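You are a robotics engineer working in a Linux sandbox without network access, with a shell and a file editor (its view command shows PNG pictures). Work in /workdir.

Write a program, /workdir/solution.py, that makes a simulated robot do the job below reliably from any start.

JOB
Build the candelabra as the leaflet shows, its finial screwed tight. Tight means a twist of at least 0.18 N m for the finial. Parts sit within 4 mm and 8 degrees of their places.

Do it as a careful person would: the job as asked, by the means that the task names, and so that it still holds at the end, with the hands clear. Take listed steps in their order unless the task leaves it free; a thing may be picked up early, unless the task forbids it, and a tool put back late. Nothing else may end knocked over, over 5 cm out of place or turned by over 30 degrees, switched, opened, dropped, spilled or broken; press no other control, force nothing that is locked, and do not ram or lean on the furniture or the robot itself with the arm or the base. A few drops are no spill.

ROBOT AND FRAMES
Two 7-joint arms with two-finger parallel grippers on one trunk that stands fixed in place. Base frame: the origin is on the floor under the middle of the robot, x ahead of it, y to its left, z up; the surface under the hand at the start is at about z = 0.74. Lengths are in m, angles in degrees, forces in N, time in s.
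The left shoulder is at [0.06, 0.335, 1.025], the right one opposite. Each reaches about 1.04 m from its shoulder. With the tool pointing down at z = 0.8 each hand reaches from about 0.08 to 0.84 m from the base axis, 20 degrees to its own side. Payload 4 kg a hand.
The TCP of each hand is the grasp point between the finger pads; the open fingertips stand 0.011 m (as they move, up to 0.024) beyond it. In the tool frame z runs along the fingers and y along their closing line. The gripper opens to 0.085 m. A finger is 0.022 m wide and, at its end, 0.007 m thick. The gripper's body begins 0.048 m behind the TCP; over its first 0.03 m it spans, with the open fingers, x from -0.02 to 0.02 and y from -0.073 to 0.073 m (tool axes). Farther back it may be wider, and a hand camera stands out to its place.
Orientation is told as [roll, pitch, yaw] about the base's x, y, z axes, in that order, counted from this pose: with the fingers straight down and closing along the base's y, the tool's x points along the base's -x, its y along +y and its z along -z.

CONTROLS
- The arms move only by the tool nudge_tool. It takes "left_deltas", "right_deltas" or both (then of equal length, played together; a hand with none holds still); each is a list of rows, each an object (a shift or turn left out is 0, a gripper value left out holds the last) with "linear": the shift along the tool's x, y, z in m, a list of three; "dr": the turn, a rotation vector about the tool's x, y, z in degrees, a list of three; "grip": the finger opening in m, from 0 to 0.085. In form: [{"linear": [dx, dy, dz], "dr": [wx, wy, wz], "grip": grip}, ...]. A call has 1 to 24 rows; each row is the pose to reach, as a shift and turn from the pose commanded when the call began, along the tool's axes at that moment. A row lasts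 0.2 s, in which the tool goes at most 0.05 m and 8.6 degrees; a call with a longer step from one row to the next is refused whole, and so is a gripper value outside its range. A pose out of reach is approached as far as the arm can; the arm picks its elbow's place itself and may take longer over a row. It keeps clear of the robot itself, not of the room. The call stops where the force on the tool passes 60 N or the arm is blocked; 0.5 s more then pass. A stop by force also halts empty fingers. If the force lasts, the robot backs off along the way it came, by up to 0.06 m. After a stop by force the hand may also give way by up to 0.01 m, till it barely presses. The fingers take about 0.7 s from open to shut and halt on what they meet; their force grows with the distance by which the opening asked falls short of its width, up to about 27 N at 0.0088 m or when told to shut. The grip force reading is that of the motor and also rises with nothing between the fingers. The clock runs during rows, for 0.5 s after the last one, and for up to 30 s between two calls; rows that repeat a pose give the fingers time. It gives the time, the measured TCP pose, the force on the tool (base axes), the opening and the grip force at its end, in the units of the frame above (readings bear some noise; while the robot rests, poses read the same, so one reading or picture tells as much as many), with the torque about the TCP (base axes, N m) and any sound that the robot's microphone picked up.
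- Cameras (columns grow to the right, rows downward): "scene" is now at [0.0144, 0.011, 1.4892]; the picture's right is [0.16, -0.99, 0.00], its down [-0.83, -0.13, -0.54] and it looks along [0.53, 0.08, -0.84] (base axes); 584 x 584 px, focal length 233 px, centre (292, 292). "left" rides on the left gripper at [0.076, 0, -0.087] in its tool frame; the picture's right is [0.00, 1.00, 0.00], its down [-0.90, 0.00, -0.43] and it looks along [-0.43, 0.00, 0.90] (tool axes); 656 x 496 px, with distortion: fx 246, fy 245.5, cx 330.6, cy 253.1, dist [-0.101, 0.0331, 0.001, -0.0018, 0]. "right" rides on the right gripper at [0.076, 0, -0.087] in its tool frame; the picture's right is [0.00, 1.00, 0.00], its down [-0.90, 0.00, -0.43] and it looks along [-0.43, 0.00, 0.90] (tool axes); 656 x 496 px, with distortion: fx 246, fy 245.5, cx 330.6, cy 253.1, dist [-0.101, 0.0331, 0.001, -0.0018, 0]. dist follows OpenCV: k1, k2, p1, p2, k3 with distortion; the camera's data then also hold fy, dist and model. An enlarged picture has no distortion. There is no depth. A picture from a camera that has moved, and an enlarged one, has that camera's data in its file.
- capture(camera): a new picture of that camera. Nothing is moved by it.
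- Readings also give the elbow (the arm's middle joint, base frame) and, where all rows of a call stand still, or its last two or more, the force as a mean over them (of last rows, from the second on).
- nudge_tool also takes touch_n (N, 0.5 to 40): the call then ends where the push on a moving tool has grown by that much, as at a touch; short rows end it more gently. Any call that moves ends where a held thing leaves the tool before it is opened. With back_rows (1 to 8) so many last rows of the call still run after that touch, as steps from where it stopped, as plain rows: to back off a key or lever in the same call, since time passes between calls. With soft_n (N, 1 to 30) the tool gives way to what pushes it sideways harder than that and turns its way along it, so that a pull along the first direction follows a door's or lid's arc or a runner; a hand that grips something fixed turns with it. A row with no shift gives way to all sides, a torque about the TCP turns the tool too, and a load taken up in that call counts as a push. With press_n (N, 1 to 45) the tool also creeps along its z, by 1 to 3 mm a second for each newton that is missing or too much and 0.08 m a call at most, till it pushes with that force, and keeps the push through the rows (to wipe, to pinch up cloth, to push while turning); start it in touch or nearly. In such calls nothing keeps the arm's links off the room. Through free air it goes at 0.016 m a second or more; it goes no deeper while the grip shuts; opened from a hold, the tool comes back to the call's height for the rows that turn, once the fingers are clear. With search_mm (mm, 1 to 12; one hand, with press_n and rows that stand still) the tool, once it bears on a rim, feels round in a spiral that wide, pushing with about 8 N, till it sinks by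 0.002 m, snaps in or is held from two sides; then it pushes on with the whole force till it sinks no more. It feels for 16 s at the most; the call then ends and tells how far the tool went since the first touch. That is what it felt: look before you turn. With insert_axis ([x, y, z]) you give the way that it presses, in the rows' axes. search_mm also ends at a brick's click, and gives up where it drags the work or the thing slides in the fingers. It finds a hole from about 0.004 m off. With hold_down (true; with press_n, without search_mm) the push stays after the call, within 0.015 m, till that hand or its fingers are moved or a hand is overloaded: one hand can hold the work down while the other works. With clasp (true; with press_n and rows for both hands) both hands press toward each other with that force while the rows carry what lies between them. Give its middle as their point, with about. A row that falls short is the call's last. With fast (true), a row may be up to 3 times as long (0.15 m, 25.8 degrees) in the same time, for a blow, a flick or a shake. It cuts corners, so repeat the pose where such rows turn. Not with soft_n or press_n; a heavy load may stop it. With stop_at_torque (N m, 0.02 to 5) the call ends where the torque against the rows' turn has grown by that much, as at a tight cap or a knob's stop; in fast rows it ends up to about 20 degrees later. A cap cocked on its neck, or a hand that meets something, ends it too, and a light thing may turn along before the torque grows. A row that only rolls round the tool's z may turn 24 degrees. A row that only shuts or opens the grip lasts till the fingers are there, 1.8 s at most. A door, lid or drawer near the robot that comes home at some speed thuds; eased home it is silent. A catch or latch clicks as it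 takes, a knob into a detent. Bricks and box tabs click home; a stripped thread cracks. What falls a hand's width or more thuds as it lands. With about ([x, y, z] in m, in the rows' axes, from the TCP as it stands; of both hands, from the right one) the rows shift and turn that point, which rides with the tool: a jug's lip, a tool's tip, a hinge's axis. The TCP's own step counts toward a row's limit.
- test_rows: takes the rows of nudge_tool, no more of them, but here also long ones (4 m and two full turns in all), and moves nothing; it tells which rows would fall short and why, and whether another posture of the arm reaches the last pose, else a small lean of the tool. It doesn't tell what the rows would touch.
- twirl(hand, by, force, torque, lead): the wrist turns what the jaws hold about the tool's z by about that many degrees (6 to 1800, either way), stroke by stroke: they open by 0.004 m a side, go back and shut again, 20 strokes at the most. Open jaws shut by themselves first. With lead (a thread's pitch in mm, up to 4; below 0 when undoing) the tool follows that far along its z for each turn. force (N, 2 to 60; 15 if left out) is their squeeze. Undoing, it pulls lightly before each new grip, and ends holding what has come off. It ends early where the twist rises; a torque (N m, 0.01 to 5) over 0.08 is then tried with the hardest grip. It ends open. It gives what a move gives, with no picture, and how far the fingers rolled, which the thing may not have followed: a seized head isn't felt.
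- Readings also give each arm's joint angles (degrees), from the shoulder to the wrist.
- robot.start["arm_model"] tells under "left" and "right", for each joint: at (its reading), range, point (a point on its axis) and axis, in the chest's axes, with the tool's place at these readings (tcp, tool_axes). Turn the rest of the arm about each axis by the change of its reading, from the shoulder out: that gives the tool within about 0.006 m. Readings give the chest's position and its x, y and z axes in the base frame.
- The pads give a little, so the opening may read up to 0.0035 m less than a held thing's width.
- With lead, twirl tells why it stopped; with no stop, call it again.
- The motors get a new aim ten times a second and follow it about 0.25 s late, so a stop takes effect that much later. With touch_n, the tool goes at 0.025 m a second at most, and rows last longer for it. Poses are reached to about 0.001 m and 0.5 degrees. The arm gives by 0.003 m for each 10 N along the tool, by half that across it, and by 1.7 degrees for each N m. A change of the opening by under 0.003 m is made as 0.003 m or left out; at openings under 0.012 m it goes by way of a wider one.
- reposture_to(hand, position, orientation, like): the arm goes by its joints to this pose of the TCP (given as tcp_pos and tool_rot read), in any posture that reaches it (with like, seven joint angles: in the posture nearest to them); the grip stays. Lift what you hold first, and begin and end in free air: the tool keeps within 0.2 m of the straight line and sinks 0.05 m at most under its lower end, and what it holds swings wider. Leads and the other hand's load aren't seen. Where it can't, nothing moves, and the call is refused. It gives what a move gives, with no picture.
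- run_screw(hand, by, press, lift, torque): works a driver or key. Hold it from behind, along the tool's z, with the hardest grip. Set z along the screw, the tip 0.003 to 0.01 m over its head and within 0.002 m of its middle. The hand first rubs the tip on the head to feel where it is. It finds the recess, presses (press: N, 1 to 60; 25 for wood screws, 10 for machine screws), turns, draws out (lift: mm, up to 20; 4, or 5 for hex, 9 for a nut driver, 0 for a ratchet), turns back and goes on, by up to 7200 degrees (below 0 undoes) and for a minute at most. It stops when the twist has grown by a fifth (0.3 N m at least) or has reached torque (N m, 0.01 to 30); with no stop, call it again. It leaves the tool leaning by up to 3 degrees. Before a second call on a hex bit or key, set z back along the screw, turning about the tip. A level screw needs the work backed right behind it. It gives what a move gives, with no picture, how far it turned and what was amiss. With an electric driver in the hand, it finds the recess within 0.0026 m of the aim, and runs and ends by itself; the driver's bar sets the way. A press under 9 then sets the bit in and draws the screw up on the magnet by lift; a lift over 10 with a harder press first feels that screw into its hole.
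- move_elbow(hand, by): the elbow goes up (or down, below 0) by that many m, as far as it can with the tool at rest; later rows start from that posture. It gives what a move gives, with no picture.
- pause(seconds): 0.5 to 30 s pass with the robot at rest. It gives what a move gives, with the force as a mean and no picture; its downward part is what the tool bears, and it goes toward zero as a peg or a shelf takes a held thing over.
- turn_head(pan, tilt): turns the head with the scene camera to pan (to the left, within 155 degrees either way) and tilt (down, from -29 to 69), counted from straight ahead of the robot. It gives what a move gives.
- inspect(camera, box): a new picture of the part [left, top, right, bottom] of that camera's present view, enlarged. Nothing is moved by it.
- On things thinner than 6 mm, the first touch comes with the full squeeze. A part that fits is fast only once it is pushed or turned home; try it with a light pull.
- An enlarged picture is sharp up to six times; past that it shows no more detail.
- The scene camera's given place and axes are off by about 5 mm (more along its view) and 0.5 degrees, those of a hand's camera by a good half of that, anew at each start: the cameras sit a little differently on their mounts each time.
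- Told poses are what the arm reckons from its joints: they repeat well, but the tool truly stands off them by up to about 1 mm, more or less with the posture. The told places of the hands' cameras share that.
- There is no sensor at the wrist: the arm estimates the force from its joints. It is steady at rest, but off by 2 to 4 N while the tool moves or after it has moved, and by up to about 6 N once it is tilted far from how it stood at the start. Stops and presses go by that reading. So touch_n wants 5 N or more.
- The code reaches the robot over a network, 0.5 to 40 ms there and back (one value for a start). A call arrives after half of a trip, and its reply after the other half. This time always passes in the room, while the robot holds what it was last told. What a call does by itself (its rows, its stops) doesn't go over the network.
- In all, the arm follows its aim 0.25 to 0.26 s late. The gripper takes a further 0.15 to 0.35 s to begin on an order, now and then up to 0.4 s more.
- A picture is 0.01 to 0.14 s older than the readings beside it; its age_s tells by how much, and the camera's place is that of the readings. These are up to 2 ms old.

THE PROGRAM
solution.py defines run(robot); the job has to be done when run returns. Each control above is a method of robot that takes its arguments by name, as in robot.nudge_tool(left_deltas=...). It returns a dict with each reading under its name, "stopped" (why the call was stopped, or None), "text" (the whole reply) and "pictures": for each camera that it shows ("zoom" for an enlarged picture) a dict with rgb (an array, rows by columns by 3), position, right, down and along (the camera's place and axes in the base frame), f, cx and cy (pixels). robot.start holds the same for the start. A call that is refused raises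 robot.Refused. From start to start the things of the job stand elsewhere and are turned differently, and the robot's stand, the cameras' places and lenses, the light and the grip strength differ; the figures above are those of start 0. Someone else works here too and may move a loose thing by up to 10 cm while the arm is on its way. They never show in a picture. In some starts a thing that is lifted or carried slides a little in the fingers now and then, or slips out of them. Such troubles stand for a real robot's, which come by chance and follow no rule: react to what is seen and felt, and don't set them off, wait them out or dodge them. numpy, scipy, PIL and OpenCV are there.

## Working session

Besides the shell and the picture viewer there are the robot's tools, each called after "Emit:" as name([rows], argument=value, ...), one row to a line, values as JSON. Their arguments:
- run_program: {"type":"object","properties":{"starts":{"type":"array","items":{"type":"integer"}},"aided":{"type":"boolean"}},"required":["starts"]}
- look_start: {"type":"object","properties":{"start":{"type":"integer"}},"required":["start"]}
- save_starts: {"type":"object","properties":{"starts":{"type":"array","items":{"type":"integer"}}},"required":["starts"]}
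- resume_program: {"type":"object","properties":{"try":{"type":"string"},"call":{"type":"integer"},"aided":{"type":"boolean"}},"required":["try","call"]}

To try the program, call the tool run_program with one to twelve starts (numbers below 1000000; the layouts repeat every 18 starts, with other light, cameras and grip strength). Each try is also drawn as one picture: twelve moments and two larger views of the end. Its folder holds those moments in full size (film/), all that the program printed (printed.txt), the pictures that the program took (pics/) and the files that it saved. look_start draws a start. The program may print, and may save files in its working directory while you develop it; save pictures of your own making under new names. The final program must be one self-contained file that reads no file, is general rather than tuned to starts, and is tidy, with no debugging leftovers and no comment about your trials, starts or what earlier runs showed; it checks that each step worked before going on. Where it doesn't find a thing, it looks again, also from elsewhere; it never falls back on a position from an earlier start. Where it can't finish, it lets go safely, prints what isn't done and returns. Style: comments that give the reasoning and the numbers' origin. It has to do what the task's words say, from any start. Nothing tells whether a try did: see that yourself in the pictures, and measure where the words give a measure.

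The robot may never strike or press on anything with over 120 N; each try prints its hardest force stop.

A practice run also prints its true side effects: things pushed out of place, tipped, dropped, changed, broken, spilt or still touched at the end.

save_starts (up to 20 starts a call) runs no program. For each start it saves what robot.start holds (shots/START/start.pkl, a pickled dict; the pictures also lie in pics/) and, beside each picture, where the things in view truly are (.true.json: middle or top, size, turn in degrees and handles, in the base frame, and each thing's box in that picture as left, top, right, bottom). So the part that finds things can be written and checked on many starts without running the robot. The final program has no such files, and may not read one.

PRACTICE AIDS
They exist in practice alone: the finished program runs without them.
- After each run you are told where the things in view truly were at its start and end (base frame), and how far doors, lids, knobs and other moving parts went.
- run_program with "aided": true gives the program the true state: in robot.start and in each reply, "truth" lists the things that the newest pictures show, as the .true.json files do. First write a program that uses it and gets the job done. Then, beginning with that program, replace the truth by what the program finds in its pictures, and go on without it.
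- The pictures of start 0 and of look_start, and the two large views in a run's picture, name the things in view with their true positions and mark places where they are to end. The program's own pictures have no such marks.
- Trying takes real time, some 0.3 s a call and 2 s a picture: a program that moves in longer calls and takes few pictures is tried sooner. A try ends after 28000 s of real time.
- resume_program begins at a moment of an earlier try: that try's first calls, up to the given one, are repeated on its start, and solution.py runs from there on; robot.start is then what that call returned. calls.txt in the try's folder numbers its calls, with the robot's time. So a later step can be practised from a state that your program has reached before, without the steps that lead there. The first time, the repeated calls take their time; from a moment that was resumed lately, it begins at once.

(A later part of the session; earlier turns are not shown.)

```bash
cd /workdir/dev/src; cat 10_geometry.py 20_shapes.py
```

```text
import contextlib
import copy
import heapq
import itertools

import cv2
import numpy as np
from scipy.spatial import ConvexHull, cKDTree
from scipy.spatial.transform import Rotation

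MM = 0.001
TABLE = 0.74                      # height of the table top, from the task
X, Y, Z = np.eye(3)
DOWN = np.diag([-1.0, 1.0, -1.0])  # the tool's axes at roll = pitch = yaw = 0


# ---------------------------------------------------------------- poses (4 x 4 matrices)

def unit(v):
    v = np.asarray(v, float)
    return v / (np.linalg.norm(v, axis=-1, keepdims=True) + 1e-12)


def pose(position=(0, 0, 0), axes=np.eye(3)):
    T = np.eye(4)
    T[:3, :3], T[:3, 3] = axes, position
    return T


def rot(axis, degrees):
    return cv2.Rodrigues(unit(axis) * np.radians(degrees))[0]


def turn(axis, degrees, about=(0, 0, 0)):
    R = rot(axis, degrees)
    return pose(about - R @ about, R)


def inverse(T):
    return pose(-T[:3, :3].T @ T[:3, 3], T[:3, :3].T)


def apply(T, points):
    return np.asarray(points) @ T[:3, :3].T + T[:3, 3]


def shifted(T, by):
    return pose(T[:3, 3] + by, T[:3, :3])


def rotation_vector(R):
    """In degrees."""
    return Rotation.from_matrix(R[:3, :3]).as_rotvec(degrees=True)


def angle(a, b):
    return np.degrees(np.arccos(np.clip(unit(a) @ unit(b), -1, 1)))


def swing(a, b):
    """The least rotation that takes direction a to direction b."""
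    axis = np.cross(a, b)
    return rot(axis if np.linalg.norm(axis) > 1e-9 else np.cross(a, [0.6, 0.48, 0.64]), angle(a, b))


def heading(v):
    return np.degrees(np.arctan2(v[1], v[0]))


def along(degrees):
    return rot(Z, degrees) @ X


def nudged(T, x, frame):
    """T shifted by x[:3] and turned by x[3:] (radians) along and about the axes of a frame."""
    step = pose(x[:3], cv2.Rodrigues(np.asarray(x[3:6], float))[0])
    return frame @ step @ inverse(frame) @ T


def spread(mm, degrees):
    """Six standard deviations for nudged()."""
    return np.r_[np.broadcast_to(mm, 3) * MM, np.radians(np.broadcast_to(degrees, 3))]


def thinned(points, spacing):
    _, keep = np.unique(np.round(points / spacing).astype(int), axis=0, return_index=True)
    return points[keep]


# ---------------------------------------------------------------- shapes of the things

def lathe(profile, sides=48, at=(0, 0, 0)):
    """Rings of (radius, height), listed with the material to their left."""
    a = np.arange(sides) * 2 * np.pi / sides
    return np.array([np.c_[r * np.cos(a), r * np.sin(a), np.full(sides, z)] for r, z in profile]) + at


def prism(profile, at=(0, 0, 0)):
    """Rectangular rings of (half length, half width, height)."""
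    return np.array([[(a, b, z), (-a, b, z), (-a, -b, z), (a, -b, z)] for a, b, z in profile]) + at


def block(length, width, bottom, top, at=(0, 0, 0)):
    a, b = length / 2, width / 2
    return prism([(0, 0, bottom), (a, b, bottom), (a, b, top), (0, 0, top)], at)


def tube(path, radius, sides=24):
    """A round bar along a path of (x, z)."""
    centre = np.array([(x, 0, z) for x, z in path], float)
    legs = unit(np.diff(centre, axis=0))
    across = np.cross(Y, unit(np.r_[legs[:1], legs] + np.r_[legs, legs[-1:]]))
    a = np.arange(sides)[:, None] * 2 * np.pi / sides
    return np.array([c + radius * (np.cos(a) * u + np.sin(a) * Y) for c, u in zip(centre, across)])


ROUND = range(0, 360, 15)


class Shape:
    """A surface made of stacks of rings (mm), kept as short pieces of edge and as points.

    An edge shows in a picture where one of its two faces turns away from the camera, or where
    they meet at more than `crease` degrees. `unseen` stacks, such as clear glass, count for
    collisions alone. The rest tells how to search for it:

    rests, falls: how it lies on the table, and after a fall, as (its own direction that points up, turns to try)
    unrest: how far a fit may stray from such a pose
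    choices: how many matches by colour deserve a fit by edges; two differ if their `marks` (mm) lie apart
    good, least: the share of its edges that a true fit finds, and the merit below which a find is taken for chance
    """

    def __init__(self, name, stuff, stacks, rests, unrest, choices, falls=(), marks=((0, 0, 0),), unseen=(), upright=Z,
                 pitch=1.2, crease=42, good=0.6, least=0.15):
        self.name, self.stuff, self.pitch, self.upright = name, stuff, pitch * MM, upright
        self.rests, self.falls, self.unrest, self.choices, self.marks = rests, falls, unrest, choices, np.array(marks) * MM
        self.good, self.least = good, least
        stacks = [np.asarray(s, float) * MM for s in stacks]
        edges = np.concatenate([self._edges(s) for s in stacks])
        start, run, left, right = edges.transpose(1, 0, 2)
        length = np.linalg.norm(run, axis=1)
        pieces = np.ceil(length / self.pitch - 1e-6).astype(int)
        owner = np.repeat(np.arange(len(pieces)), pieces)
        share = (np.arange(len(owner)) - np.repeat(np.cumsum(pieces) - pieces, pieces) + 0.5) / pieces[owner]
        self.points = start[owner] + share[:, None] * run[owner]
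        self.tangents, self.lengths = unit(run)[owner], length[owner] / pieces[owner]
        self.left, self.right = left[owner], right[owner]
        self.crease = np.sum(self.left * self.right, axis=1) < np.cos(np.radians(crease))
        self.skin = np.concatenate([self._skin(s) for s in stacks])
        hull = np.concatenate([self.skin] + [self._skin(np.asarray(s, float) * MM) for s in unseen])
        self.cloud = thinned(hull, 2.5 * self.pitch)
        self.centre = (hull.min(0) + hull.max(0)) / 2
        self.radius = np.linalg.norm(hull - self.centre, axis=1).max()

    @staticmethod
    def _edges(V):
        """Start, run and the two face normals of each edge of a stack."""
        W = np.roll(V, -1, axis=1)
        N = unit(np.cross(W[1:] - V[:-1], V[1:] - W[:-1]))
        round_ = np.stack([V, W - V, np.r_[N[:1], N], np.r_[N, N[-1:]]], axis=2)
        upward = np.stack([V[:-1], V[1:] - V[:-1], np.roll(N, 1, axis=1), N], axis=2)
        return np.r_[round_.reshape(-1, 4, 3), upward.reshape(-1, 4, 3)]

    def _skin(self, V):
        points = []
        for lower, upper in zip(V[:-1], V[1:]):
            for s in np.linspace(0, 1, 2 + int(np.linalg.norm(upper - lower, axis=1).max() / self.pitch)):
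                ring = lower + s * (upper - lower)
                run = np.roll(ring, -1, axis=0) - ring
                count = 1 + int(np.linalg.norm(run, axis=1).max() / self.pitch)
                points += [ring + run * k / count for k in range(count)]
        return thinned(np.concatenate(points), 0.7 * self.pitch)


def socket(quarter):
    mouth = prism([(6.4, 5.3, 26), (6.1, 5, 26), (5.2, 4.1, 25), (5.2, 4.1, 20)], (20.6, 0, 0))
    return mouth @ rot(Z, 90 * quarter).T


# All sizes are in mm, measured on enlarged pictures of the parts. Each part's origin is the
# middle of its underside (for an arm: of its peg), with z up as it is built in.
FOOT = Shape("foot", "brass", [
    lathe([(0, 0), (70, 0), (70, 6.9), (50.4, 17), (50.4, 17.7), (30, 26), (11, 40), (11, 50), (17.1, 55.2),
           (17.1, 59.7), (4, 59.7)], 72),
    lathe([(4, 59.7), (4, 147), (3, 148), (0, 148)], 24)],
    rests=[(Z, [0])], unrest=spread((5, 5, 0.3), 0.1), choices=1, pitch=1.6)
BALL = Shape("ball", "glass", [
    lathe([(4.4, 1.5), (5.9, 0), (14, 0), (14, 4), (21, 12), (25, 21), (25, 29), (21, 38), (14, 46), (14, 50),
           (5.9, 50), (4.4, 48.5), (4.4, 47)], 12)],
    rests=[(Z, [0, 10, 20])], falls=[(rot(Z, 15) @ rot(Y, tilt) @ Z, ROUND) for tilt in (90, 64)],
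    unrest=spread((4, 4, 0.5), (0.3, 0.3, 8)), choices=3, crease=15, good=0.5, least=0.1)
HUB = Shape("hub", "brass", [
    lathe([(0, 0), (23, 0), (29.7, 6), (29.7, 26), (4.4, 26), (4.4, 20)], 72), *map(socket, range(4))],
    rests=[(Z, range(0, 90, 15))], falls=[(-Z, [0]), (X, ROUND)], unrest=spread((4, 4, 0.5), (0.3, 0.3, 10)), choices=3,
    marks=[(30, 0, 0)])
FINIAL = Shape("finial", "brass", [
    lathe([(4.4, 4), (4.4, 1.3), (5.7, 0), (10.5, 0), (10.5, 16), (9.5, 16)]),
    lathe([(10.5, 16), (7.5, 20.2), (13, 28.3), (13, 42.5), (1.7, 60), (0, 60)], 8)],
    rests=[(Z, [0]), (along(22.5), ROUND)], unrest=spread((4, 4, 0.5), (5, 5, 10)), choices=6,
    marks=[(0, 0, 0), (0, 0, 60)], crease=25)
ARM = Shape("arm", "brass", [
    block(9.9, 7.7, 0, 20.6), block(12, 12, 20.6, 31.5),
    tube([(1.5, 30), (9.7, 42), (18.8, 45.3), (27.9, 44.8), (40.3, 33.7), (50.9, 15), (66.2, 6.1), (82.6, 10.5),
          (90.5, 22.7), (91, 29)], 4.8),
    lathe([(5, 27.2), (18, 33.7), (18, 35.8), (13.4, 35.8), (13.4, 59.3), (12.7, 60), (11.3, 60), (10.3, 59),
           (10.3, 45)], at=(91, 0, 0))],
    rests=[(rot(X, lean) @ Z, ROUND) for lean in (0, -22, 22, -85, 85)], unrest=spread(4, 10), choices=10,
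    falls=[(rot(X, lean) @ Z, ROUND) for lean in (-45, 45, -65, 65, -110, 110)],
    marks=[(0, 0, 0), (91, 0, 60)], upright=rot(Y, -2.3) @ Z)
DISH = Shape("dish", "gilt", [
    lathe([(26.5, 17), (26.5, 15.3), (29.7, 15.3), (29.7, 17), (26.5, 17)], 72)],
    unseen=[lathe([(14, 0), (20, 0), (29.5, 8), (29.5, 15)])],
    rests=[(Z, [0])], falls=[(-Z, [0])], unrest=spread((4, 4, 0.5), 0.3), choices=2)
CANDLE = Shape("candle", "wax", [
    lathe([(0, 0), (9, 0), (10, 1), (10, 100), (2.2, 103.7), (5, 112), (0.8, 128), (0, 128)], 36)],
    rests=[(Z, [0]), (X, ROUND)], unrest=spread(4, (1, 1, 5)), choices=4, marks=[(0, 0, 0), (0, 0, 128)])

# The things that are no part of the candelabra, and must stay where they are.
RACK = Shape("rack", "wood", [
    block(240, 140, 0, 4), block(240, 32, 4, 26, (0, 44.6, 0)), block(240, 15.5, 4, 9, (0, -23.4, 0))],
    rests=[(Z, range(0, 360, 12))], unrest=spread((5, 5, 0.5), (0.1, 0.1, 3)), choices=4, marks=[(100, 0, 0)], pitch=3)
BLOCK = Shape("block", "wood", [
    block(230, 44, 0, 31)],
    rests=[(Z, range(0, 180, 10))], unrest=spread((5, 5, 0.5), (0.1, 0.1, 3)), choices=2, marks=[(100, 0, 0)], pitch=2.5)
LEAFLET = Shape("leaflet", "gilt", [
    block(3, 424, 0, 302) @ rot(Y, 30).T],
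    unseen=[np.array([[(a, 212, z), (b, 212, z), (b, -212, z), (a, -212, z)] for a, b, z in ((220, 0, 0), (155, 150, 262))])],
    rests=[(Z, range(-60, 61, 10))], unrest=spread((8, 8, 0.5), (0.1, 0.1, 3)), choices=1,
    marks=[(0, 100, 0), (0, -100, 0)], pitch=4)
```

```bash
cd /workdir/dev/src; cat 25_gripper.py 30_vision.py
```

```text
# ---------------------------------------------------------------- the gripper's shape

FULL = 0.085                           # the widest opening
CAMERA = np.array([0.076, 0, -0.087])  # the hand camera's place in the tool frame


def fingertip(opening):
    """How far the tips stand beyond the TCP. They swing on 57 mm links: 11 mm open, 24 mm shut."""
    return np.sqrt(0.05715 ** 2 - (opening / 2 - 0.005) ** 2) - 0.0328


def finger_boxes(opening):
    """Boxes (low corner, high corner; tool frame) round the pads, their links and the palm."""
    y, tip = opening / 2, fingertip(opening)
    side = [((-0.011, y, tip - 0.038), (0.011, y + 0.0075, tip)),
            ((-0.009, y + 0.007, tip - 0.038), (0.009, y + 0.015, tip - 0.006)),
            ((-0.020, y - 0.001, tip - 0.052), (0.020, y + 0.034, tip - 0.036)),
            ((-0.020, 0.75 * y, -0.048), (0.020, y / 2 + 0.054, tip - 0.052))]
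    boxes = side + [((a, -e, c), (d, -b, f)) for (a, b, c), (d, e, f) in side]
    return np.array(boxes + [((-0.02, -0.073, -0.1), (0.02, 0.073, -0.048))])


def hand_boxes(opening):
    """The same with the camera, the fittings and the wrist, as the other hand's camera sees them."""
    rest = np.array([((38, -16, -128), (99, 16, -83)), ((-57, -20, -121), (-29, 20, -82)),
                     ((-38, -38, -240), (38, 38, -100)), ((30, -56, -166), (79, 56, -140)),
                     ((-50, -50, -355), (50, 50, -240))]) * MM
    return np.r_[finger_boxes(opening), rest]


def gap(boxes, T, points, most=0.03):
    """How far boxes at a pose stay from points, up to `most`; below 0 if they hold any."""
    local = apply(inverse(T), points)
    local = local[np.all((local > boxes[:, 0].min(0) - most) & (local < boxes[:, 1].max(0) + most), axis=1)]
    for low, high in boxes:
        most = np.maximum(low - local, local - high).max(1).min(initial=most)
    return most


def headroom(boxes, T):
    """How far boxes at a pose stay above the table."""
    return np.minimum(boxes[:, 0] * T[2, :3], boxes[:, 1] * T[2, :3]).sum(1).min() + T[2, 3] - TABLE


# ---------------------------------------------------------------- fitting shapes to pictures

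def step(value, at, width):
    return np.clip((value - at) / width + 0.5, 0, 1)


def disc(radius):
    size = 2 * max(1, int(round(radius))) + 1
    return cv2.getStructuringElement(cv2.MORPH_ELLIPSE, (size, size))


def sample(image, pixels):
    pixels = np.asarray(pixels, np.float32)
    return cv2.remap(image, pixels[..., 0], pixels[..., 1], cv2.INTER_LINEAR, borderMode=cv2.BORDER_REPLICATE)


def camera_pose(picture):
    axes = np.array([picture[k] for k in ("right", "down", "along")]).T
    return pose(picture["position"], Rotation.from_matrix(axes).as_matrix())


class View:
    """An enlarged picture with its camera's pose T, and the boxes of a hand at `tool` that stand in its way."""

    def __init__(self, picture, correction, tool=None, boxes=()):
        self.told = camera_pose(picture)
        self.T = self.told @ correction
        self.f = picture["f"]
        self.centre = np.array([picture["cx"], picture["cy"]]) - 0.5  # pixel middles lie at +0.5
        self.rgb = cv2.GaussianBlur(picture["rgb"].astype(np.float32), (0, 0), 0.8)
        self.level = cv2.GaussianBlur(self.rgb, (0, 0), 3) + 8
        self.size = np.array(self.rgb.shape[1::-1])
        self.tool, self.boxes = tool, boxes

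    def project(self, seen):
        """Pixels of points given in the camera's frame."""
        return self.f * seen[..., :2] / np.maximum(seen[..., 2:], 0.01) + self.centre

    def on_plane(self, pixels, height):
        """Where the rays through pixels meet a level plane."""
        flat = (np.asarray(pixels) - self.centre) / self.f
        rays = flat @ self.T[:3, :2].T + self.T[:3, 2]
        return self.T[:3, 3] + rays * (height - self.T[2, 3]) / np.minimum(rays[..., 2:], -0.1)

    def frames(self, seen, margin=3):
        """Which points (camera frame) lie in the picture."""
        pixels = self.project(seen)
        return np.all((pixels > margin) & (pixels < self.size - 1 - margin), axis=-1)

    def shows(self, seen, margin=3):
        """Which of them aren't behind the hand, either."""
        inside = self.frames(seen, margin)
        if self.tool is not None:
            mount = inverse(self.tool) @ self.T
            rays = seen @ mount[:3, :3].T + 1e-9
            for low, high in self.boxes:
                a, b = (low - mount[:3, 3]) / rays, (high - mount[:3, 3]) / rays
                enter, leave = np.minimum(a, b).max(-1), np.maximum(a, b).min(-1)
                inside &= ~((enter < leave) & (enter < 0.99) & (leave > 0))
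        return inside

    def edge_strength(self, pixels, normals, offsets):
        """How strongly (0 to 1) the colour changes across lines, at offsets along their normals."""
        tangents = normals[:, ::-1] * (1, -1)
        grid = pixels[:, None] + offsets[:, None] * normals[:, None]
        ahead, behind = (sum(sample(self.rgb, grid + side * normals[:, None] + t * tangents[:, None])
                             for t in (-1.5, 0, 1.5)) for side in (1, -1))
        change = (ahead - behind) / 3 / sample(self.level, grid)
        red, green, blue = change.transpose(2, 0, 1)
        # Hue counts double: shadows and gleams change the brightness but hardly the hue.
        size = np.sqrt((red - green) ** 2 + (green - blue) ** 2 + (0.5 * change.mean(-1)) ** 2)
        return size / (size + 0.08)


def contour(shape, T, others=None):
    """The edge pieces that show of a shape at T (camera frame), with their outward directions.

    Returns their indices, the unit directions in the picture, and which lie on the outline.
    """
    sight = unit(shape.points - inverse(T)[:3, 3])
    a, b = np.sum(shape.left * sight, axis=1) < 0, np.sum(shape.right * sight, axis=1) < 0
    index = np.flatnonzero((a != b) | (shape.crease & a))
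    seen = apply(T, shape.points[index])
    seen[:, 2] = np.maximum(seen[:, 2], 0.01)
    flat = seen[:, :2] / seen[:, 2:]

    def in_picture(direction):
        direction = direction @ T[:3, :3].T
        return direction[:, :2] - flat * direction[:, 2:]

    run = in_picture(shape.tangents[index])
    normals = unit(run[:, ::-1] * (1, -1))
    normals *= np.sign(np.sum(normals * in_picture(shape.left[index] + shape.right[index]), axis=1))[:, None]

    # A coarse depth picture of the skin tells which pieces are hidden.
    cell = 1.3 * shape.pitch / seen[:, 2].min()
    corner = flat.min(0) - 4 * cell
    size = ((flat.max(0) - corner) / cell).astype(int) + 5

    def depths(points):
        points = points[points[:, 2] > 0.01]
        cells = np.floor((points[:, :2] / points[:, 2:] - corner) / cell).astype(int)
        keep = np.all((cells >= 0) & (cells < size), axis=1)
        depth = np.full(size[0] * size[1], 9.0)
        np.minimum.at(depth, cells[keep] @ (size[1], 1), points[keep, 2])
        return depth.reshape(size)

    own = depths(apply(T, shape.skin))
    here = tuple(((flat - corner) / cell).astype(int).T)
    beside = tuple(((flat - corner) / cell + 1.6 * normals).astype(int).T)
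    keep = cv2.dilate(own, np.ones((3, 3)))[here] > seen[:, 2] - 1.5 * shape.pitch
    keep &= np.linalg.norm(run, axis=1) > 0.3  # an edge seen end-on has no direction
    if others is not None and len(others):
        # The nearer a thing stands to the camera, the wider apart its points fall.
        spacing = 1 + int(np.clip(1.8 * MM / np.percentile(others[:, 2], 2) / cell, 1, 5))
        keep &= cv2.erode(depths(others), np.ones((spacing, spacing)))[here] > seen[:, 2] - 3 * MM
    outline = (a != b)[index] & (own[beside] > 8)
    return index[keep], normals[keep], outline[keep]


def match(shape, view, T, others, window):
    """Pair the edges of a shape at T (camera frame) with the picture's edges within a window (m)."""
    index, normals, _ = contour(shape, T, others)
    seen = apply(T, shape.points[index])
    keep = view.shows(seen)
    index, normals, seen = index[keep], normals[keep], seen[keep]
    if len(index) < 8:
        return None
    pixels = view.project(seen)
    reach = max(window * view.f / np.median(seen[:, 2]), 2.0)
    stride = 0.5 if reach < 6 else 1.0
    offsets = np.arange(-np.ceil(reach / stride), np.ceil(reach / stride) + 1) * stride
    strength = view.edge_strength(pixels, normals, offsets)
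    before, middle, after = strength[:, :-2], strength[:, 1:-1], strength[:, 2:]
    peak = (middle >= before) & (middle > after)
    # Below 0.2 a peak is the camera's grain.
    merit = peak * np.maximum(middle - 0.2, 0) * np.exp(-0.5 * (offsets[1:-1] / (0.6 * reach)) ** 2)
    best = np.arange(len(index)), merit.argmax(1)
    bend = np.minimum(before[best] - 2 * middle[best] + after[best], -1e-6)
    offset = offsets[1:-1][best[1]] + stride * np.clip(0.5 * (before[best] - after[best]) / bend, -0.5, 0.5)
    trust = np.minimum(merit[best] / 0.2, 1)
    return dict(index=index, normals=normals, goal=pixels + offset[:, None] * normals, trust=trust,
                metres=seen[:, 2] / view.f, offset=offset, reach=reach)


def fit(shape, views, place, sigma, x=None, others=None, windows=(5, 3.5, 2.5, 1.5, 1, 0.6, 0.6)):
    """Find the parameters x at which a shape's edges lie on those of the pictures.

    place(x) gives the shape's pose in each view's camera frame; sigma is how far x may be from
    zero. Returns x and the share of the visible edges that found a partner close by.
    """
    x = np.zeros(len(sigma)) if x is None else np.array(x, float)
    others = others or [None] * len(views)
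    for window in windows:
        pairs = [match(shape, v, T, o, window * MM) for v, T, o in zip(views, place(x), others)]
        found = [m for m in pairs if m]
        if not found:
            return x, 0.0

        def misfit(x):
            return np.concatenate([
                np.sum((v.project(apply(T, shape.points[m["index"]])) - m["goal"]) * m["normals"], axis=1) * m["metres"]
                for v, T, m in zip(views, place(x), pairs) if m])

        lengths = np.concatenate([shape.lengths[m["index"]] for m in found])
        trust = np.concatenate([m["trust"] for m in found])
        scale = np.concatenate([0.3 * m["reach"] * m["metres"] for m in found])
        error = misfit(x)
        slope = np.array([misfit(x + d) - error for d in np.diag(sigma) * 0.01]).T * 100
        move = np.zeros(len(x))
        for _ in range(4):
            # Every 5 mm of edge counts as one measurement; far partners count for little.
            weight = trust * lengths / (5 * MM) / (scale ** 2 + (error + slope @ move) ** 2)
            move = -np.linalg.solve(slope.T * weight @ slope + np.eye(len(x)), slope.T * weight @ error + x / sigma)
        x += move * sigma
    close = np.exp(-0.5 * ((error + slope @ move) / scale) ** 2)
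    return x, float(lengths @ (trust * close) / lengths.sum())


def fit_often(shape, views, place, sigma, others, tries, enough):
    """Like fit(). If the fit from zero isn't good enough, up to `tries` more are started round it."""
    x, quality = fit(shape, views, place, sigma, None, others)
    random = np.random.default_rng(0)
    for _ in range(tries):
        if quality >= enough:
            break
        start = random.normal(size=len(sigma)) * sigma
        x, quality = max((x, quality), fit(shape, views, place, sigma, start, others), key=lambda f: f[1])
    return x, quality


def fit_pose(shape, views, guess, sigma, others=None, tries=0, enough=1.0):
    """The pose of a shape near a guess, and the quality of the fit (0 to 1).

    sigma applies along and about level axes through the shape's middle; `others` are points that may hide it.
    """
    frame, cameras = pose(apply(guess, shape.centre)), [inverse(v.T) for v in views]
    hiders = None if others is None else [apply(C, others) for C in cameras]
    x, quality = fit_often(shape, views, lambda x: [C @ nudged(guess, x, frame) for C in cameras], sigma, hiders, tries, enough)
    return nudged(guess, x, frame), quality
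```

```bash
cd /workdir/dev/src; cat 40_search.py
```

```text
# ---------------------------------------------------------------- searching pictures for things

BLACK = 14  # sRGB's offset of 0.055: with it added, a change of exposure is one factor on all values


def mosaic(tiles):
    """One picture from equally enlarged parts of one view, their exposures evened out."""
    corners = -np.array([(t["cy"], t["cx"]) for t in tiles])
    origin = corners.min(0)
    corners = np.round(corners - origin).astype(int)
    height, width = tiles[0]["rgb"].shape[:2]
    whole = np.zeros((*(corners.max(0) + (height, width)), 3), np.float32)
    for tile, (top, left) in zip(tiles, corners):
        part, new = whole[top:top + height, left:left + width], tile["rgb"].astype(np.float32) + BLACK
        shared = (part[..., 0] > 0) & (new[..., 0] < 240)
        part[:] = new * (np.median(part[shared, 0] / new[shared, 0]) if shared.any() else 1)
    return dict(tiles[0], rgb=np.maximum(whole - BLACK, 0), cy=-origin[0], cx=-origin[1])


def colour_maps(view):
    """How much (0 to 1) each pixel looks like each stuff.

    Logarithms of colour ratios, counted from those of the red table, depend neither on the light
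    nor on the camera's cast. As (yellow, pale): table (0, 0), wood (0.35, 0.3), white (0.1, 0.5),
    brass (0.52 and more, 0.35), and brass that mirrors the table (0.45, -0.35).
    """
    red, green, blue = np.log(view.rgb + BLACK).transpose(2, 0, 1)
    yellow, pale = green - blue, green - red
    table = (abs(yellow) < 0.2) & (abs(pale + 0.55) < 0.22)
    if table.mean() < 0.02:
        table = pale <= np.percentile(pale, 2)
    yellow, pale, light = (c - np.median(c[table]) for c in (yellow, pale, green))
    white = step(pale, 0.38, 0.1) * step(-yellow, -0.28, 0.1) * step(light, 0.3, 0.2)
    brass = np.max([step(yellow + pale, 0.77, 0.1) * step(yellow, 0.25, 0.1), step(yellow, 0.48, 0.1),
                    step(yellow - 1.2 * pale, 0.3, 0.15) * step(yellow, 0.16, 0.1)], axis=0)
    wood = step(yellow, 0.23, 0.1) * (1 - brass) * (1 - white)
    solid = np.maximum(step(yellow, 0.19, 0.18), white)
    # Cut glass hardly tints the table behind it, but its facets break it up into specks. So do
    # the edges of all opaque things, which are therefore left out.
    fine = 1.5 * MM * view.f / (view.T[2, 3] - TABLE)
    specks = cv2.GaussianBlur(sum(abs(c - cv2.GaussianBlur(c, (0, 0), fine)) for c in (light, pale)), (0, 0), fine)
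    opaque = np.maximum(cv2.morphologyEx(step(pale, 0.35, 0.1), cv2.MORPH_OPEN, disc(2 * fine)),
                        cv2.morphologyEx(step(yellow, 0.2, 0.1), cv2.MORPH_OPEN, disc(fine / 2)))
    glass = step(specks - np.median(specks[table]), 0.02, 0.04) * (1 - cv2.dilate(opaque, disc(3 * fine)))
    # Next to their block the candles take on its tint, up to (0.23, 0.31).
    wax = np.maximum(white, step(pale - yellow, 0.09, 0.1) * step(pale, 0.27, 0.08) * step(light, 0.2, 0.2))
    maps = dict(brass=np.maximum(brass, white * step(light, 0.7, 0.3)), gilt=solid, wax=wax, wood=wood,
                glass=glass, table=(1 - solid) * step(-pale, -0.2, 0.1))
    return {name: m.astype(np.float32) for name, m in maps.items()}


def resting(shape, up, yaw, xy=(0, 0)):
    """The pose of a shape that lies on the table with its middle over xy and its own direction `up` on top."""
    R = rot(Z, yaw) @ swing(up, Z)
    middle = R @ shape.centre
    return pose((xy[0] - middle[0], xy[1] - middle[1], TABLE - (shape.cloud @ R[2]).min()), R)


class Finder:
    """Searches one view for things. What is found is struck out, so that it isn't taken for another."""

    def __init__(self, view, table=None):
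        self.view, self.maps = view, colour_maps(view)
        self.known = np.zeros_like(self.maps["table"])
        self.seen_from = inverse(view.T)
        self.small, self.struck = {}, []
        if table is not None:  # the floor beyond its edges is as pale as wax
            points = view.on_plane(np.indices(self.known.shape)[::-1].transpose(1, 2, 0), TABLE)[..., :2]
            for *outward, offset in ConvexHull(table[:, 0]).equations:
                self.maps["wax"] *= points @ outward + offset < 0

    def copy(self):
        twin = copy.copy(self)
        twin.maps, twin.struck = copy.deepcopy(self.maps), list(self.struck)
        return twin

    def pixels(self, points):
        return self.view.project(apply(self.seen_from, points))

    def scale(self, point):
        """Pixels to the metre there."""
        return self.view.f / max(apply(self.seen_from, point)[2], 0.01)

    def table_outline(self):
        """The corners (x, y) of the largest stretch of bare table."""
        bare = cv2.morphologyEx((self.maps["table"] > 0.5).astype(np.uint8), cv2.MORPH_OPEN, disc(4))
        border = max(cv2.findContours(bare, cv2.RETR_EXTERNAL, cv2.CHAIN_APPROX_SIMPLE)[0], key=cv2.contourArea)
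        return cv2.convexHull(self.view.on_plane(border[:, 0], TABLE)[:, :2].astype(np.float32))

    def stencil(self, shape, T, shrink):
        """A shape's silhouette in the picture shrunk by a factor, and the place of its first pixel."""
        pixels = (self.pixels(apply(T, shape.skin)) + 0.5) / shrink - 0.5
        corner = np.floor(pixels.min(0)).astype(int) - 4
        fine = np.round((pixels - corner) * 2 + 0.5).astype(int)
        mask = np.zeros(2 * (fine.max(0)[::-1] // 2 + 5), np.float32)
        mask[fine[:, 1], fine[:, 0]] = 1
        mask = cv2.morphologyEx(mask, cv2.MORPH_CLOSE, np.ones((3, 3)))
        return cv2.resize(mask, None, fx=0.5, fy=0.5, interpolation=cv2.INTER_AREA), corner

    @staticmethod
    def weights(mask):
        """Positive inside a silhouette and negative just outside it; a perfect match sums to 1."""
        rim = mask - cv2.GaussianBlur(mask, (0, 0), 1.8)
        return 0.7 * rim / np.sum(rim * mask) + 0.3 * mask / np.sum(mask ** 2)

    def shrunk(self, shape, point):
        """The map of a shape's stuff at about 1.5 of its pitches to the pixel, and the factor it is shrunk by."""
        shrink = max(1, int(round(1.5 * shape.pitch * self.scale(point))))
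        if (shape.stuff, shrink) not in self.small:
            whole = self.maps[shape.stuff] * (1 - self.known)
            small = cv2.resize(whole, None, fx=1 / shrink, fy=1 / shrink, interpolation=cv2.INTER_AREA)
            self.small[shape.stuff, shrink] = small
        return self.small[shape.stuff, shrink], shrink

    def scores(self, shape, T, reach=0):
        """How well the colours agree with a shape at T and at shifts of up to `reach` small pixels."""
        small, shrink = self.shrunk(shape, apply(T, shape.centre))
        mask, corner = self.stencil(shape, T, shrink)
        shift = np.float32([[1, 0, reach - corner[0]], [0, 1, reach - corner[1]]])
        part = cv2.warpAffine(small, shift, tuple(np.array(mask.shape[::-1]) + 2 * reach), flags=cv2.INTER_NEAREST,
                              borderMode=cv2.BORDER_REPLICATE)
        return cv2.matchTemplate(part, self.weights(mask), cv2.TM_CCORR)

    def strike(self, shape, T):
        points = apply(T, shape.cloud)
        self.struck.append((shape, apply(T, shape.centre)))
        if not self.view.shows(apply(self.seen_from, points)).any():
            return
        mask = np.zeros(self.known.shape, np.uint8)
        radius = int(np.ceil(2 * shape.pitch * self.scale(points.mean(0))))
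        for u, v in np.round(np.clip(self.pixels(points), -9999, 9999)).astype(int):
            cv2.circle(mask, (int(u), int(v)), radius, 1, -1)
        if shape.stuff == "wood":  # parts may lie on it
            self.maps["wood"] *= 1 - mask
        else:
            self.known = np.maximum(self.known, mask)
        self.small = {}

    def slide(self, shape, T, metres):
        """Shift a pose over the table to where the colours agree best; returns (score, pose)."""
        middle = apply(T, shape.centre)
        shrink = self.shrunk(shape, middle)[1]
        reach = int(np.ceil(metres * self.scale(middle) / shrink))
        _, score, _, best = cv2.minMaxLoc(self.scores(shape, T, reach))
        there = self.view.on_plane(self.pixels(middle) + (np.array(best) - reach) * shrink, middle[2])
        return score, shifted(T, there - middle)

    def candidates(self, shape, rests, table, number):
        """The best matches of a shape in some resting poses, tried square by square of the table."""
        side = max(0.1, shape.radius)
        low, high = table.min((0, 1)), table.max((0, 1))
        found = []
        for xy in itertools.product(*(np.arange(a + side / 2, b + side / 2, side) for a, b in zip(low, high))):
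            point = np.r_[xy, TABLE + shape.centre[2]]
            if not self.view.shows(apply(self.seen_from, point), -0.5 * side * self.scale(point)):
                continue
            small, shrink = self.shrunk(shape, point)
            u, v = np.round(self.pixels(point) / shrink).astype(int)
            near = int((0.6 * side + 0.5 * shape.radius) * self.scale(point) / shrink)
            area = self.stencil(shape, resting(shape, Z, 0, xy), shrink)[0].sum()
            if small[max(v - near, 0):max(v + near, 0), max(u - near, 0):max(u + near, 0)].sum() > 0.2 * area:
                found += [self.slide(shape, resting(shape, up, yaw, xy), 0.6 * side)
                          for up, yaws in rests for yaw in yaws]
        chosen = []
        for score, T in sorted(found, key=lambda f: -f[0]):
            marks = apply(T, shape.marks)
            if (score > 0.15 and len(chosen) < number and self.view.frames(apply(self.seen_from, marks)).all()
                    and all(cv2.pointPolygonTest(table, tuple(m[:2]), True) > -0.01 for m in marks)
                    and all(np.abs(marks - other).max() > 0.2 * shape.radius for _, other in chosen)):
                chosen.append((T, marks))
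        return [T for T, _ in chosen]

    def refine(self, shape, T):
        """Fit a rough pose, first by colour in the perspective of its own place, then by edges."""
        for degrees in (6, 3):
            turned = [turn(Z, d, apply(T, shape.centre)) @ T for d in (0, -degrees, degrees)]
            T = max((self.slide(shape, t, 0.2 * shape.radius) for t in turned), key=lambda f: f[0])[1]
        T, quality = fit_pose(shape, [self.view], T, shape.unrest)
        # One view hardly tells the distance, but nothing lies lower than the table.
        sight, sunk = self.view.T[:3, 3] - apply(T, shape.centre), TABLE - apply(T, shape.cloud)[:, 2].min()
        return shifted(T, sight * max(sunk, 0) / sight[2]), quality

    def tumble(self, shape, T, quality):
        """A fit of a round shape, or a better one with it fallen over, which looks much the same."""
        best, there = (T, quality), self.pixels(apply(T, shape.centre))
        for up, yaws in shape.falls if quality < 1.2 * shape.good else ():
            xy = self.view.on_plane(there, apply(resting(shape, up, 0), shape.centre)[2])[:2]
            for yaw in yaws:
                T, quality = fit_pose(shape, [self.view], resting(shape, up, yaw, xy), spread((5, 5, 0.5), 5), tries=6 // len(yaws))
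                best = max(best, (T, quality - 0.06), key=lambda f: f[1])  # the best of many finds more by chance
        return best

    def merit(self, shape, T, quality):
        """How surely edges and colours together show a thing that hasn't been struck out yet."""
        middle = apply(T, shape.centre)
        if any(other is shape and np.linalg.norm(middle - there) < 0.3 * shape.radius for other, there in self.struck):
            return 0.0
        return quality * float(self.scores(shape, T, 1).max())

    def find(self, shape, count, table):
        """Up to `count` things of a shape as (pose, merit).

        Clear ones are struck out before dim ones are sought, and fallen ones are sought last.
        """
        found = []
        for least, rests in ((0.3, shape.rests), (0.2, shape.rests), (shape.least, [*shape.rests, *shape.falls])):
            if len(found) == count:
                break
            number = 4 + shape.choices * (count - len(found))
            fits = [self.refine(shape, T) for T in self.candidates(shape, shape.rests if shape is BALL else rests, table, number)]
            if shape is BALL and rests is not shape.rests:
                fits = [self.tumble(shape, *f) if self.merit(shape, *f) > 0.5 * least else f for f in fits]
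            while fits and len(found) < count:
                merits = [self.merit(shape, *f) for f in fits]
                best = int(np.argmax(merits))
                if merits[best] < least:
                    break
                found.append((fits.pop(best)[0], merits[best]))
                self.strike(shape, found[-1][0])
        return found
```

```bash
cd /workdir/dev/src; cat 50_hand.py
```

```text
# ---------------------------------------------------------------- moving a hand

class Trouble(Exception):
    """A step didn't go as planned; the state of the work has to be looked at anew."""


def between(A, B, share):
    turned = Rotation.from_rotvec(share * rotation_vector(A[:3, :3].T @ B[:3, :3]), degrees=True)
    return pose(A[:3, 3] + share * (B[:3, 3] - A[:3, 3]), A[:3, :3] @ turned.as_matrix())


def apart(A, B):
    """The distance and the angle between two poses."""
    return np.linalg.norm(A[:3, 3] - B[:3, 3]), np.linalg.norm(rotation_vector(A[:3, :3].T @ B[:3, :3]))


def steps(path, metres, degrees):
    """Evenly spaced poses along a path, without its first one."""
    lengths = [max(np.divide(apart(A, B), (metres, degrees))) for A, B in zip(path, path[1:])]
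    marks = np.r_[0, np.cumsum(lengths)]
    places = np.interp(np.linspace(0, marks[-1], max(2, 1 + int(np.ceil(marks[-1]))))[1:], marks, range(len(path)))
    legs = np.minimum(places.astype(int), len(path) - 2)
    return [between(path[i], path[i + 1], place - i) for i, place in zip(legs, places)]


def backed(T, distance):
    return shifted(T, -distance * T[:3, 2])


HOVER = 0.09  # from this far back along the tool the hand's camera sees a part past the fingers


class Hand:
    """One arm with its gripper and camera."""

    # The links, from the robot's arm model: upper arm, forearm, wrist to TCP.
    UPPER, FORE, WRIST = 0.4208, 0.3144, 0.3095
    NEAREST, FARTHEST = 0.27, 0.718  # shoulder to wrist, with the elbow bent by 140 and 25 degrees
    PARKED = [-68, 27, 0, 59, 0, 94, 0]  # the joints' angles at the parking pose

    def __init__(self, robot, readings, side):
        self.robot, self.readings, self.side = robot, readings, side
        self.sign = 1 if side == "left" else -1
        self.shoulder = np.array([0.06, 0.335 * self.sign, 1.025])
        # High at its own side, the arm is out of the head camera's view of the table.
        self.park = self.compose(np.array([0.25, 0.8 * self.sign, 1.12]), -Z, 0)
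        self.correction = np.eye(4)
        self.lens = robot.capture(camera=side)["pictures"][side]
        self.mount = inverse(self.tool) @ camera_pose(self.lens)
        self.held = self.hold = None  # the thing in the fingers and its pose in the tool frame
        self.grip = None              # the grip that it was taken with

    @property
    def tool(self):
        angles = Rotation.from_euler("xyz", self.readings[self.side + "_tool_rot"], degrees=True)
        return pose(self.readings[self.side + "_tcp_pos"], angles.as_matrix() @ DOWN)

    @property
    def opening(self):
        return float(np.clip(self.readings[self.side + "_gripper_width"], 0, FULL))

    @property
    def joints(self):
        return self.readings[self.side + "_joint angles"]

    def call(self, control, **arguments):
        try:
            reply = getattr(self.robot, control)(**arguments)
        except self.robot.Refused as refusal:
            raise Trouble(f"{control} was refused: {refusal}") from refusal
        self.readings.update(reply)
        if self.held:
            self.held.T = self.tool @ self.hold
        return reply

    def nudge(self, rows, **options):
        """Returns why the robot stopped, if it did."""
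        return self.call("nudge_tool", **{self.side + "_deltas": rows}, **options)["stopped"]

    def links(self, position, z):
        """Shoulder-to-wrist distance, elbow, wrist, and the elbow's outward direction, with the elbow up."""
        wrist = position - self.WRIST * z
        span = np.linalg.norm(wrist - self.shoulder, axis=-1, keepdims=True)
        out = (wrist - self.shoulder) / span
        lean = Z + 0.05 * self.sign * Y
        up = unit(lean - (out @ lean)[..., None] * out)
        ahead = np.minimum((span ** 2 + self.UPPER ** 2 - self.FORE ** 2) / (2 * span), self.UPPER)
        return span[..., 0], self.shoulder + ahead * out + np.sqrt(self.UPPER ** 2 - ahead ** 2) * up, wrist, up

    def roll(self, T):
        """The last joint's angle for tool poses: 0 with the camera on the side away from the elbow."""
        _, elbow, wrist, _ = self.links(T[..., :3, 3], T[..., :3, 2])
        forearm = np.einsum("...ij,...i->...j", T[..., :3, :3], wrist - elbow)
        return np.degrees(np.arctan2(forearm[..., 1], forearm[..., 0]))

    def compose(self, position, z, roll):
        """The tool pose with this position, direction and last joint's angle."""
        _, elbow, wrist, _ = self.links(position, z)
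        y = rot(z, -roll) @ unit(np.cross(z, wrist - elbow))
        return pose(position, np.c_[np.cross(y, z), y, z])

    def strain(self, T):
        """How awkward tool poses are for the arm: 0 is easy, infinite is out of its range."""
        z = T[..., :3, 2]
        span, elbow, wrist, up = self.links(T[..., :3, 3], z)
        forearm = unit(wrist - elbow)
        bend = np.degrees(np.arccos(np.clip(np.sum(forearm * z, axis=-1), -1, 1)))
        hinges = np.sum(unit(np.cross(up, forearm)) * unit(np.cross(forearm, z)), axis=-1)
        twist = np.degrees(np.arccos(np.clip(hinges, -1, 1)))
        tilt = np.degrees(np.arccos(np.clip(-z[..., 2], -1, 1)))
        stoop = np.degrees(np.arcsin(np.sum(unit(elbow - self.shoulder) * unit((wrist - self.shoulder) * (1, 1, 0)), axis=-1)))
        across = np.linalg.norm(wrist - self.shoulder * (1, -1, 1), axis=-1)
        # Each goes from 0 where it begins to matter to 1 at its limit. The joints end at 117 degrees
        # (bend) and 175 (roll). A straight wrist is singular, and so is an upright upper arm. The
        # wrist needs room to draw back without meeting the trunk or the other shoulder.
        shares = np.clip([(span - 0.68) / (self.FARTHEST - 0.68), (0.33 - span) / (0.33 - self.NEAREST),
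                          (bend - 95) / 16, (40 - bend) / 22, (twist - 55) / 35, (15 - stoop) / 25,
                          (abs(self.roll(T)) - 110) / 50, tilt / 63,
                          (0.24 - wrist[..., 0]) / 0.1, (0.36 - across) / 0.1], 0, None)
        return np.where(shares.max(0) < 1, np.sum(shares ** 2, axis=0), np.inf)

    def strain_about(self, T, heights=0.05):
        """The worst strain of tool poses, of those above them, and of those drawn back from them."""
        above, back = T.copy(), T.copy()
        above[..., 2, 3] += heights
        back[..., :3, 3] -= 0.05 * T[..., :3, 2]
        return np.max([self.strain(t) for t in (T, above, back)], axis=0)

    def hover(self, T):
        """The pose from which a grip is approached and to which it is left: as far back as the arm allows."""
        return next((backed(T, d) for d in (HOVER, 0.07) if np.isfinite(self.strain(backed(T, d)))), backed(T, 0.05))

    def within_reach(self, position, z):
        """The position, drawn in toward the shoulder or pushed out from it if the arm needs that."""
        offset = position - self.WRIST * z - self.shoulder
        level = np.hypot(*offset[:2])
        limits = np.sqrt(np.maximum(np.array([self.NEAREST + 0.03, self.FARTHEST - 0.015]) ** 2 - offset[2] ** 2, 0.04))
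        return position + (np.clip(level, *limits) - level) * unit(offset * (1, 1, 0))

    def route(self, A, B, height):
        """Poses from A to B by way of a height.

        The wrist goes round the shoulder, not past it, where the arm would flip over. The last
        joint turns evenly, so it stays off its stop.
        """
        ends = []
        for T in (A, B):
            offset = T[:3, 3] - self.WRIST * T[:3, 2] - self.shoulder
            ends.append(np.r_[np.hypot(*offset[:2]), heading(offset), max(T[2, 3], height), self.roll(T), T[:3, 2]])
        if apart(A, self.tool)[1] < 0.01:  # near half a turn, only the joint's reading tells which way it is wound
            ends[0][3] -= 360 * round((self.sign * self.joints[6] + ends[0][3]) / 360)
        path = [A]
        for level, bearing, top, roll, *z in np.linspace(*ends, 2 + int(max(abs(ends[1] - ends[0]) / (0.05, 6, 0.05, 15, *[0.15] * 3)))):
            z = unit(z)
            position = np.r_[(self.shoulder + level * along(bearing) + self.WRIST * z)[:2], top]
            path.append(self.compose(self.within_reach(position, z), z, roll))
        return path + [B]

    def rows(self, poses):
        """The robot reads a row's turn literally, so past half a turn it has to go on counting."""
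        start, turned, rows = inverse(self.tool), np.zeros(3), []
        for T in poses:
            least = rotation_vector(start @ T)
            turned = min((least + whole * unit(least) for whole in (0, -360, 360)), key=lambda v: np.linalg.norm(v - turned))
            rows.append({"linear": (start @ T)[:3, 3].tolist(), "dr": turned.tolist()})
        return rows

    def play(self, poses, grip=None, **options):
        """One row for each pose; returns why the robot stopped, if it did."""
        for first in range(0, len(poses), 21):  # 21 rows of 8 degrees stay under half a turn
            lead = steps([self.tool, poses[first]], 0.048, 8.4)
            rows = self.rows(lead[:4] + poses[first + 1:first + 21])
            if len(lead) > 4:
                return "the arm fell short of its way"
            if grip is not None:
                rows[0]["grip"] = float(grip)
            if stopped := self.nudge(rows, **options):
                return stopped
        return None

    def move(self, path, pace=None, grip=None, **options):
        """Follow a path through free air, at so many metres a row or else with a row for each pose."""
        stopped = self.play(steps([self.tool, *path], pace, 8) if pace else path, grip, **options)
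        distance, degrees = apart(self.tool, path[-1])
        # Rows count from the pose last commanded, which after a push may lie some mm off the measured one.
        if not stopped and distance < 0.015 and degrees < 8 and (distance > 3 * MM or degrees > 2):
            log("  correcting", np.round((self.tool - path[-1])[:3, 3] * 1e3, 1), round(degrees, 1))
            stopped = self.play([path[-1]], **options)
            distance, degrees = apart(self.tool, path[-1])
        if stopped or distance > 5 * MM or degrees > 3:
            log("  miss", np.round((self.tool - path[-1])[:3, 3] * 1e3, 1), round(degrees, 1), posture_text(self))
            raise Trouble(f"the {self.side} hand didn't arrive: {stopped or 'it fell short'}")

    def press(self, poses, direction, force):
        """Go through some poses while creeping on in a direction with a set force."""
        return self.nudge(self.rows(poses), press_n=force, insert_axis=(direction @ self.tool[:3, :3]).tolist())

    def set_fingers(self, opening):
        self.nudge([{"grip": float(opening)}])

    def grips(self, width):
        """Whether the shut fingers stand at a part's width. The pads give, so they read up to 3.5 mm too little."""
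        return -4.5 * MM < self.opening - width < 3 * MM

    def can_follow(self, path):
        """The robot's own word on a path from where the tool is."""
        metres, degrees = 0.1, 25
        while len(poses := steps([self.tool, *path], metres, degrees)) > 24:
            metres, degrees = 1.2 * metres, 1.2 * degrees
        try:
            reply = self.robot.test_rows(**{self.side + "_deltas": self.rows(poses)})
        except self.robot.Refused:
            return False
        if reply.get(self.side + " hand would fall short"): log("    why", self.side, len(poses), "(" + str(reply.get(self.side + " hand would fall short")).split("(", 1)[-1][:110].replace("(1 is at the shoulder)", ""))
        return not reply.get(self.side + " hand would fall short")

    def untangle(self):
        """The elbow drifts aside with every move, so it is raised again. A flipped or wound-up arm parks by its joints."""
        def elbow_astray():
            return np.linalg.norm(self.readings[self.side + "_elbow"] - self.links(self.tool[:3, 3], self.tool[:3, 2])[1])

        if elbow_astray() > 0.07:
            log("  ELBOW", posture_text(self))
            self.call("move_elbow", hand=self.side, by=0.3)
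            log("     to", posture_text(self))
        if elbow_astray() > 0.15 or np.any(np.abs(self.joints) > (130, 126, 120, 145, 130, 117, 174)):
            log("  UNTANGLE", posture_text(self))
            self.play(steps([self.tool, shifted(self.tool, Z * max(0.01, self.park[2, 3] - self.tool[2, 3]))], 0.03, 8))
            angles = Rotation.from_matrix(self.park[:3, :3] @ DOWN).as_euler("xyz", degrees=True)
            self.call("reposture_to", hand=self.side, position=self.park[:3, 3].tolist(), orientation=angles.tolist(),
                      like=self.PARKED)

    def look(self, points):
        """An enlarged picture that just holds some points."""
        self.call("pause", seconds=0.5)  # a picture is up to 0.14 s old, and the arm has only just come to rest
        seen = apply(inverse(self.tool @ self.mount @ self.correction), points)
        flat = np.clip(seen[:, :2] / np.maximum(seen[:, 2:], 0.02), -1.2, 1.2)
        square = np.sum(flat ** 2, axis=1, keepdims=True)
        k1, k2 = self.lens["dist"][:2]
        pixels = self.lens["f"] * flat * (1 + k1 * square + k2 * square ** 2) + (self.lens["cx"], self.lens["cy"])
        size = np.array(self.lens["rgb"].shape[1::-1])
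        low = np.clip(pixels.min(0) - 12, 0, size - 60)
        high = np.clip(pixels.max(0) + 12, low + 50, size - 1)
        picture = self.robot.inspect(camera=self.side, box=[int(v) for v in (*low, *high)])["pictures"]["zoom"]
        return View(picture, self.correction, self.tool, finger_boxes(self.opening))
```

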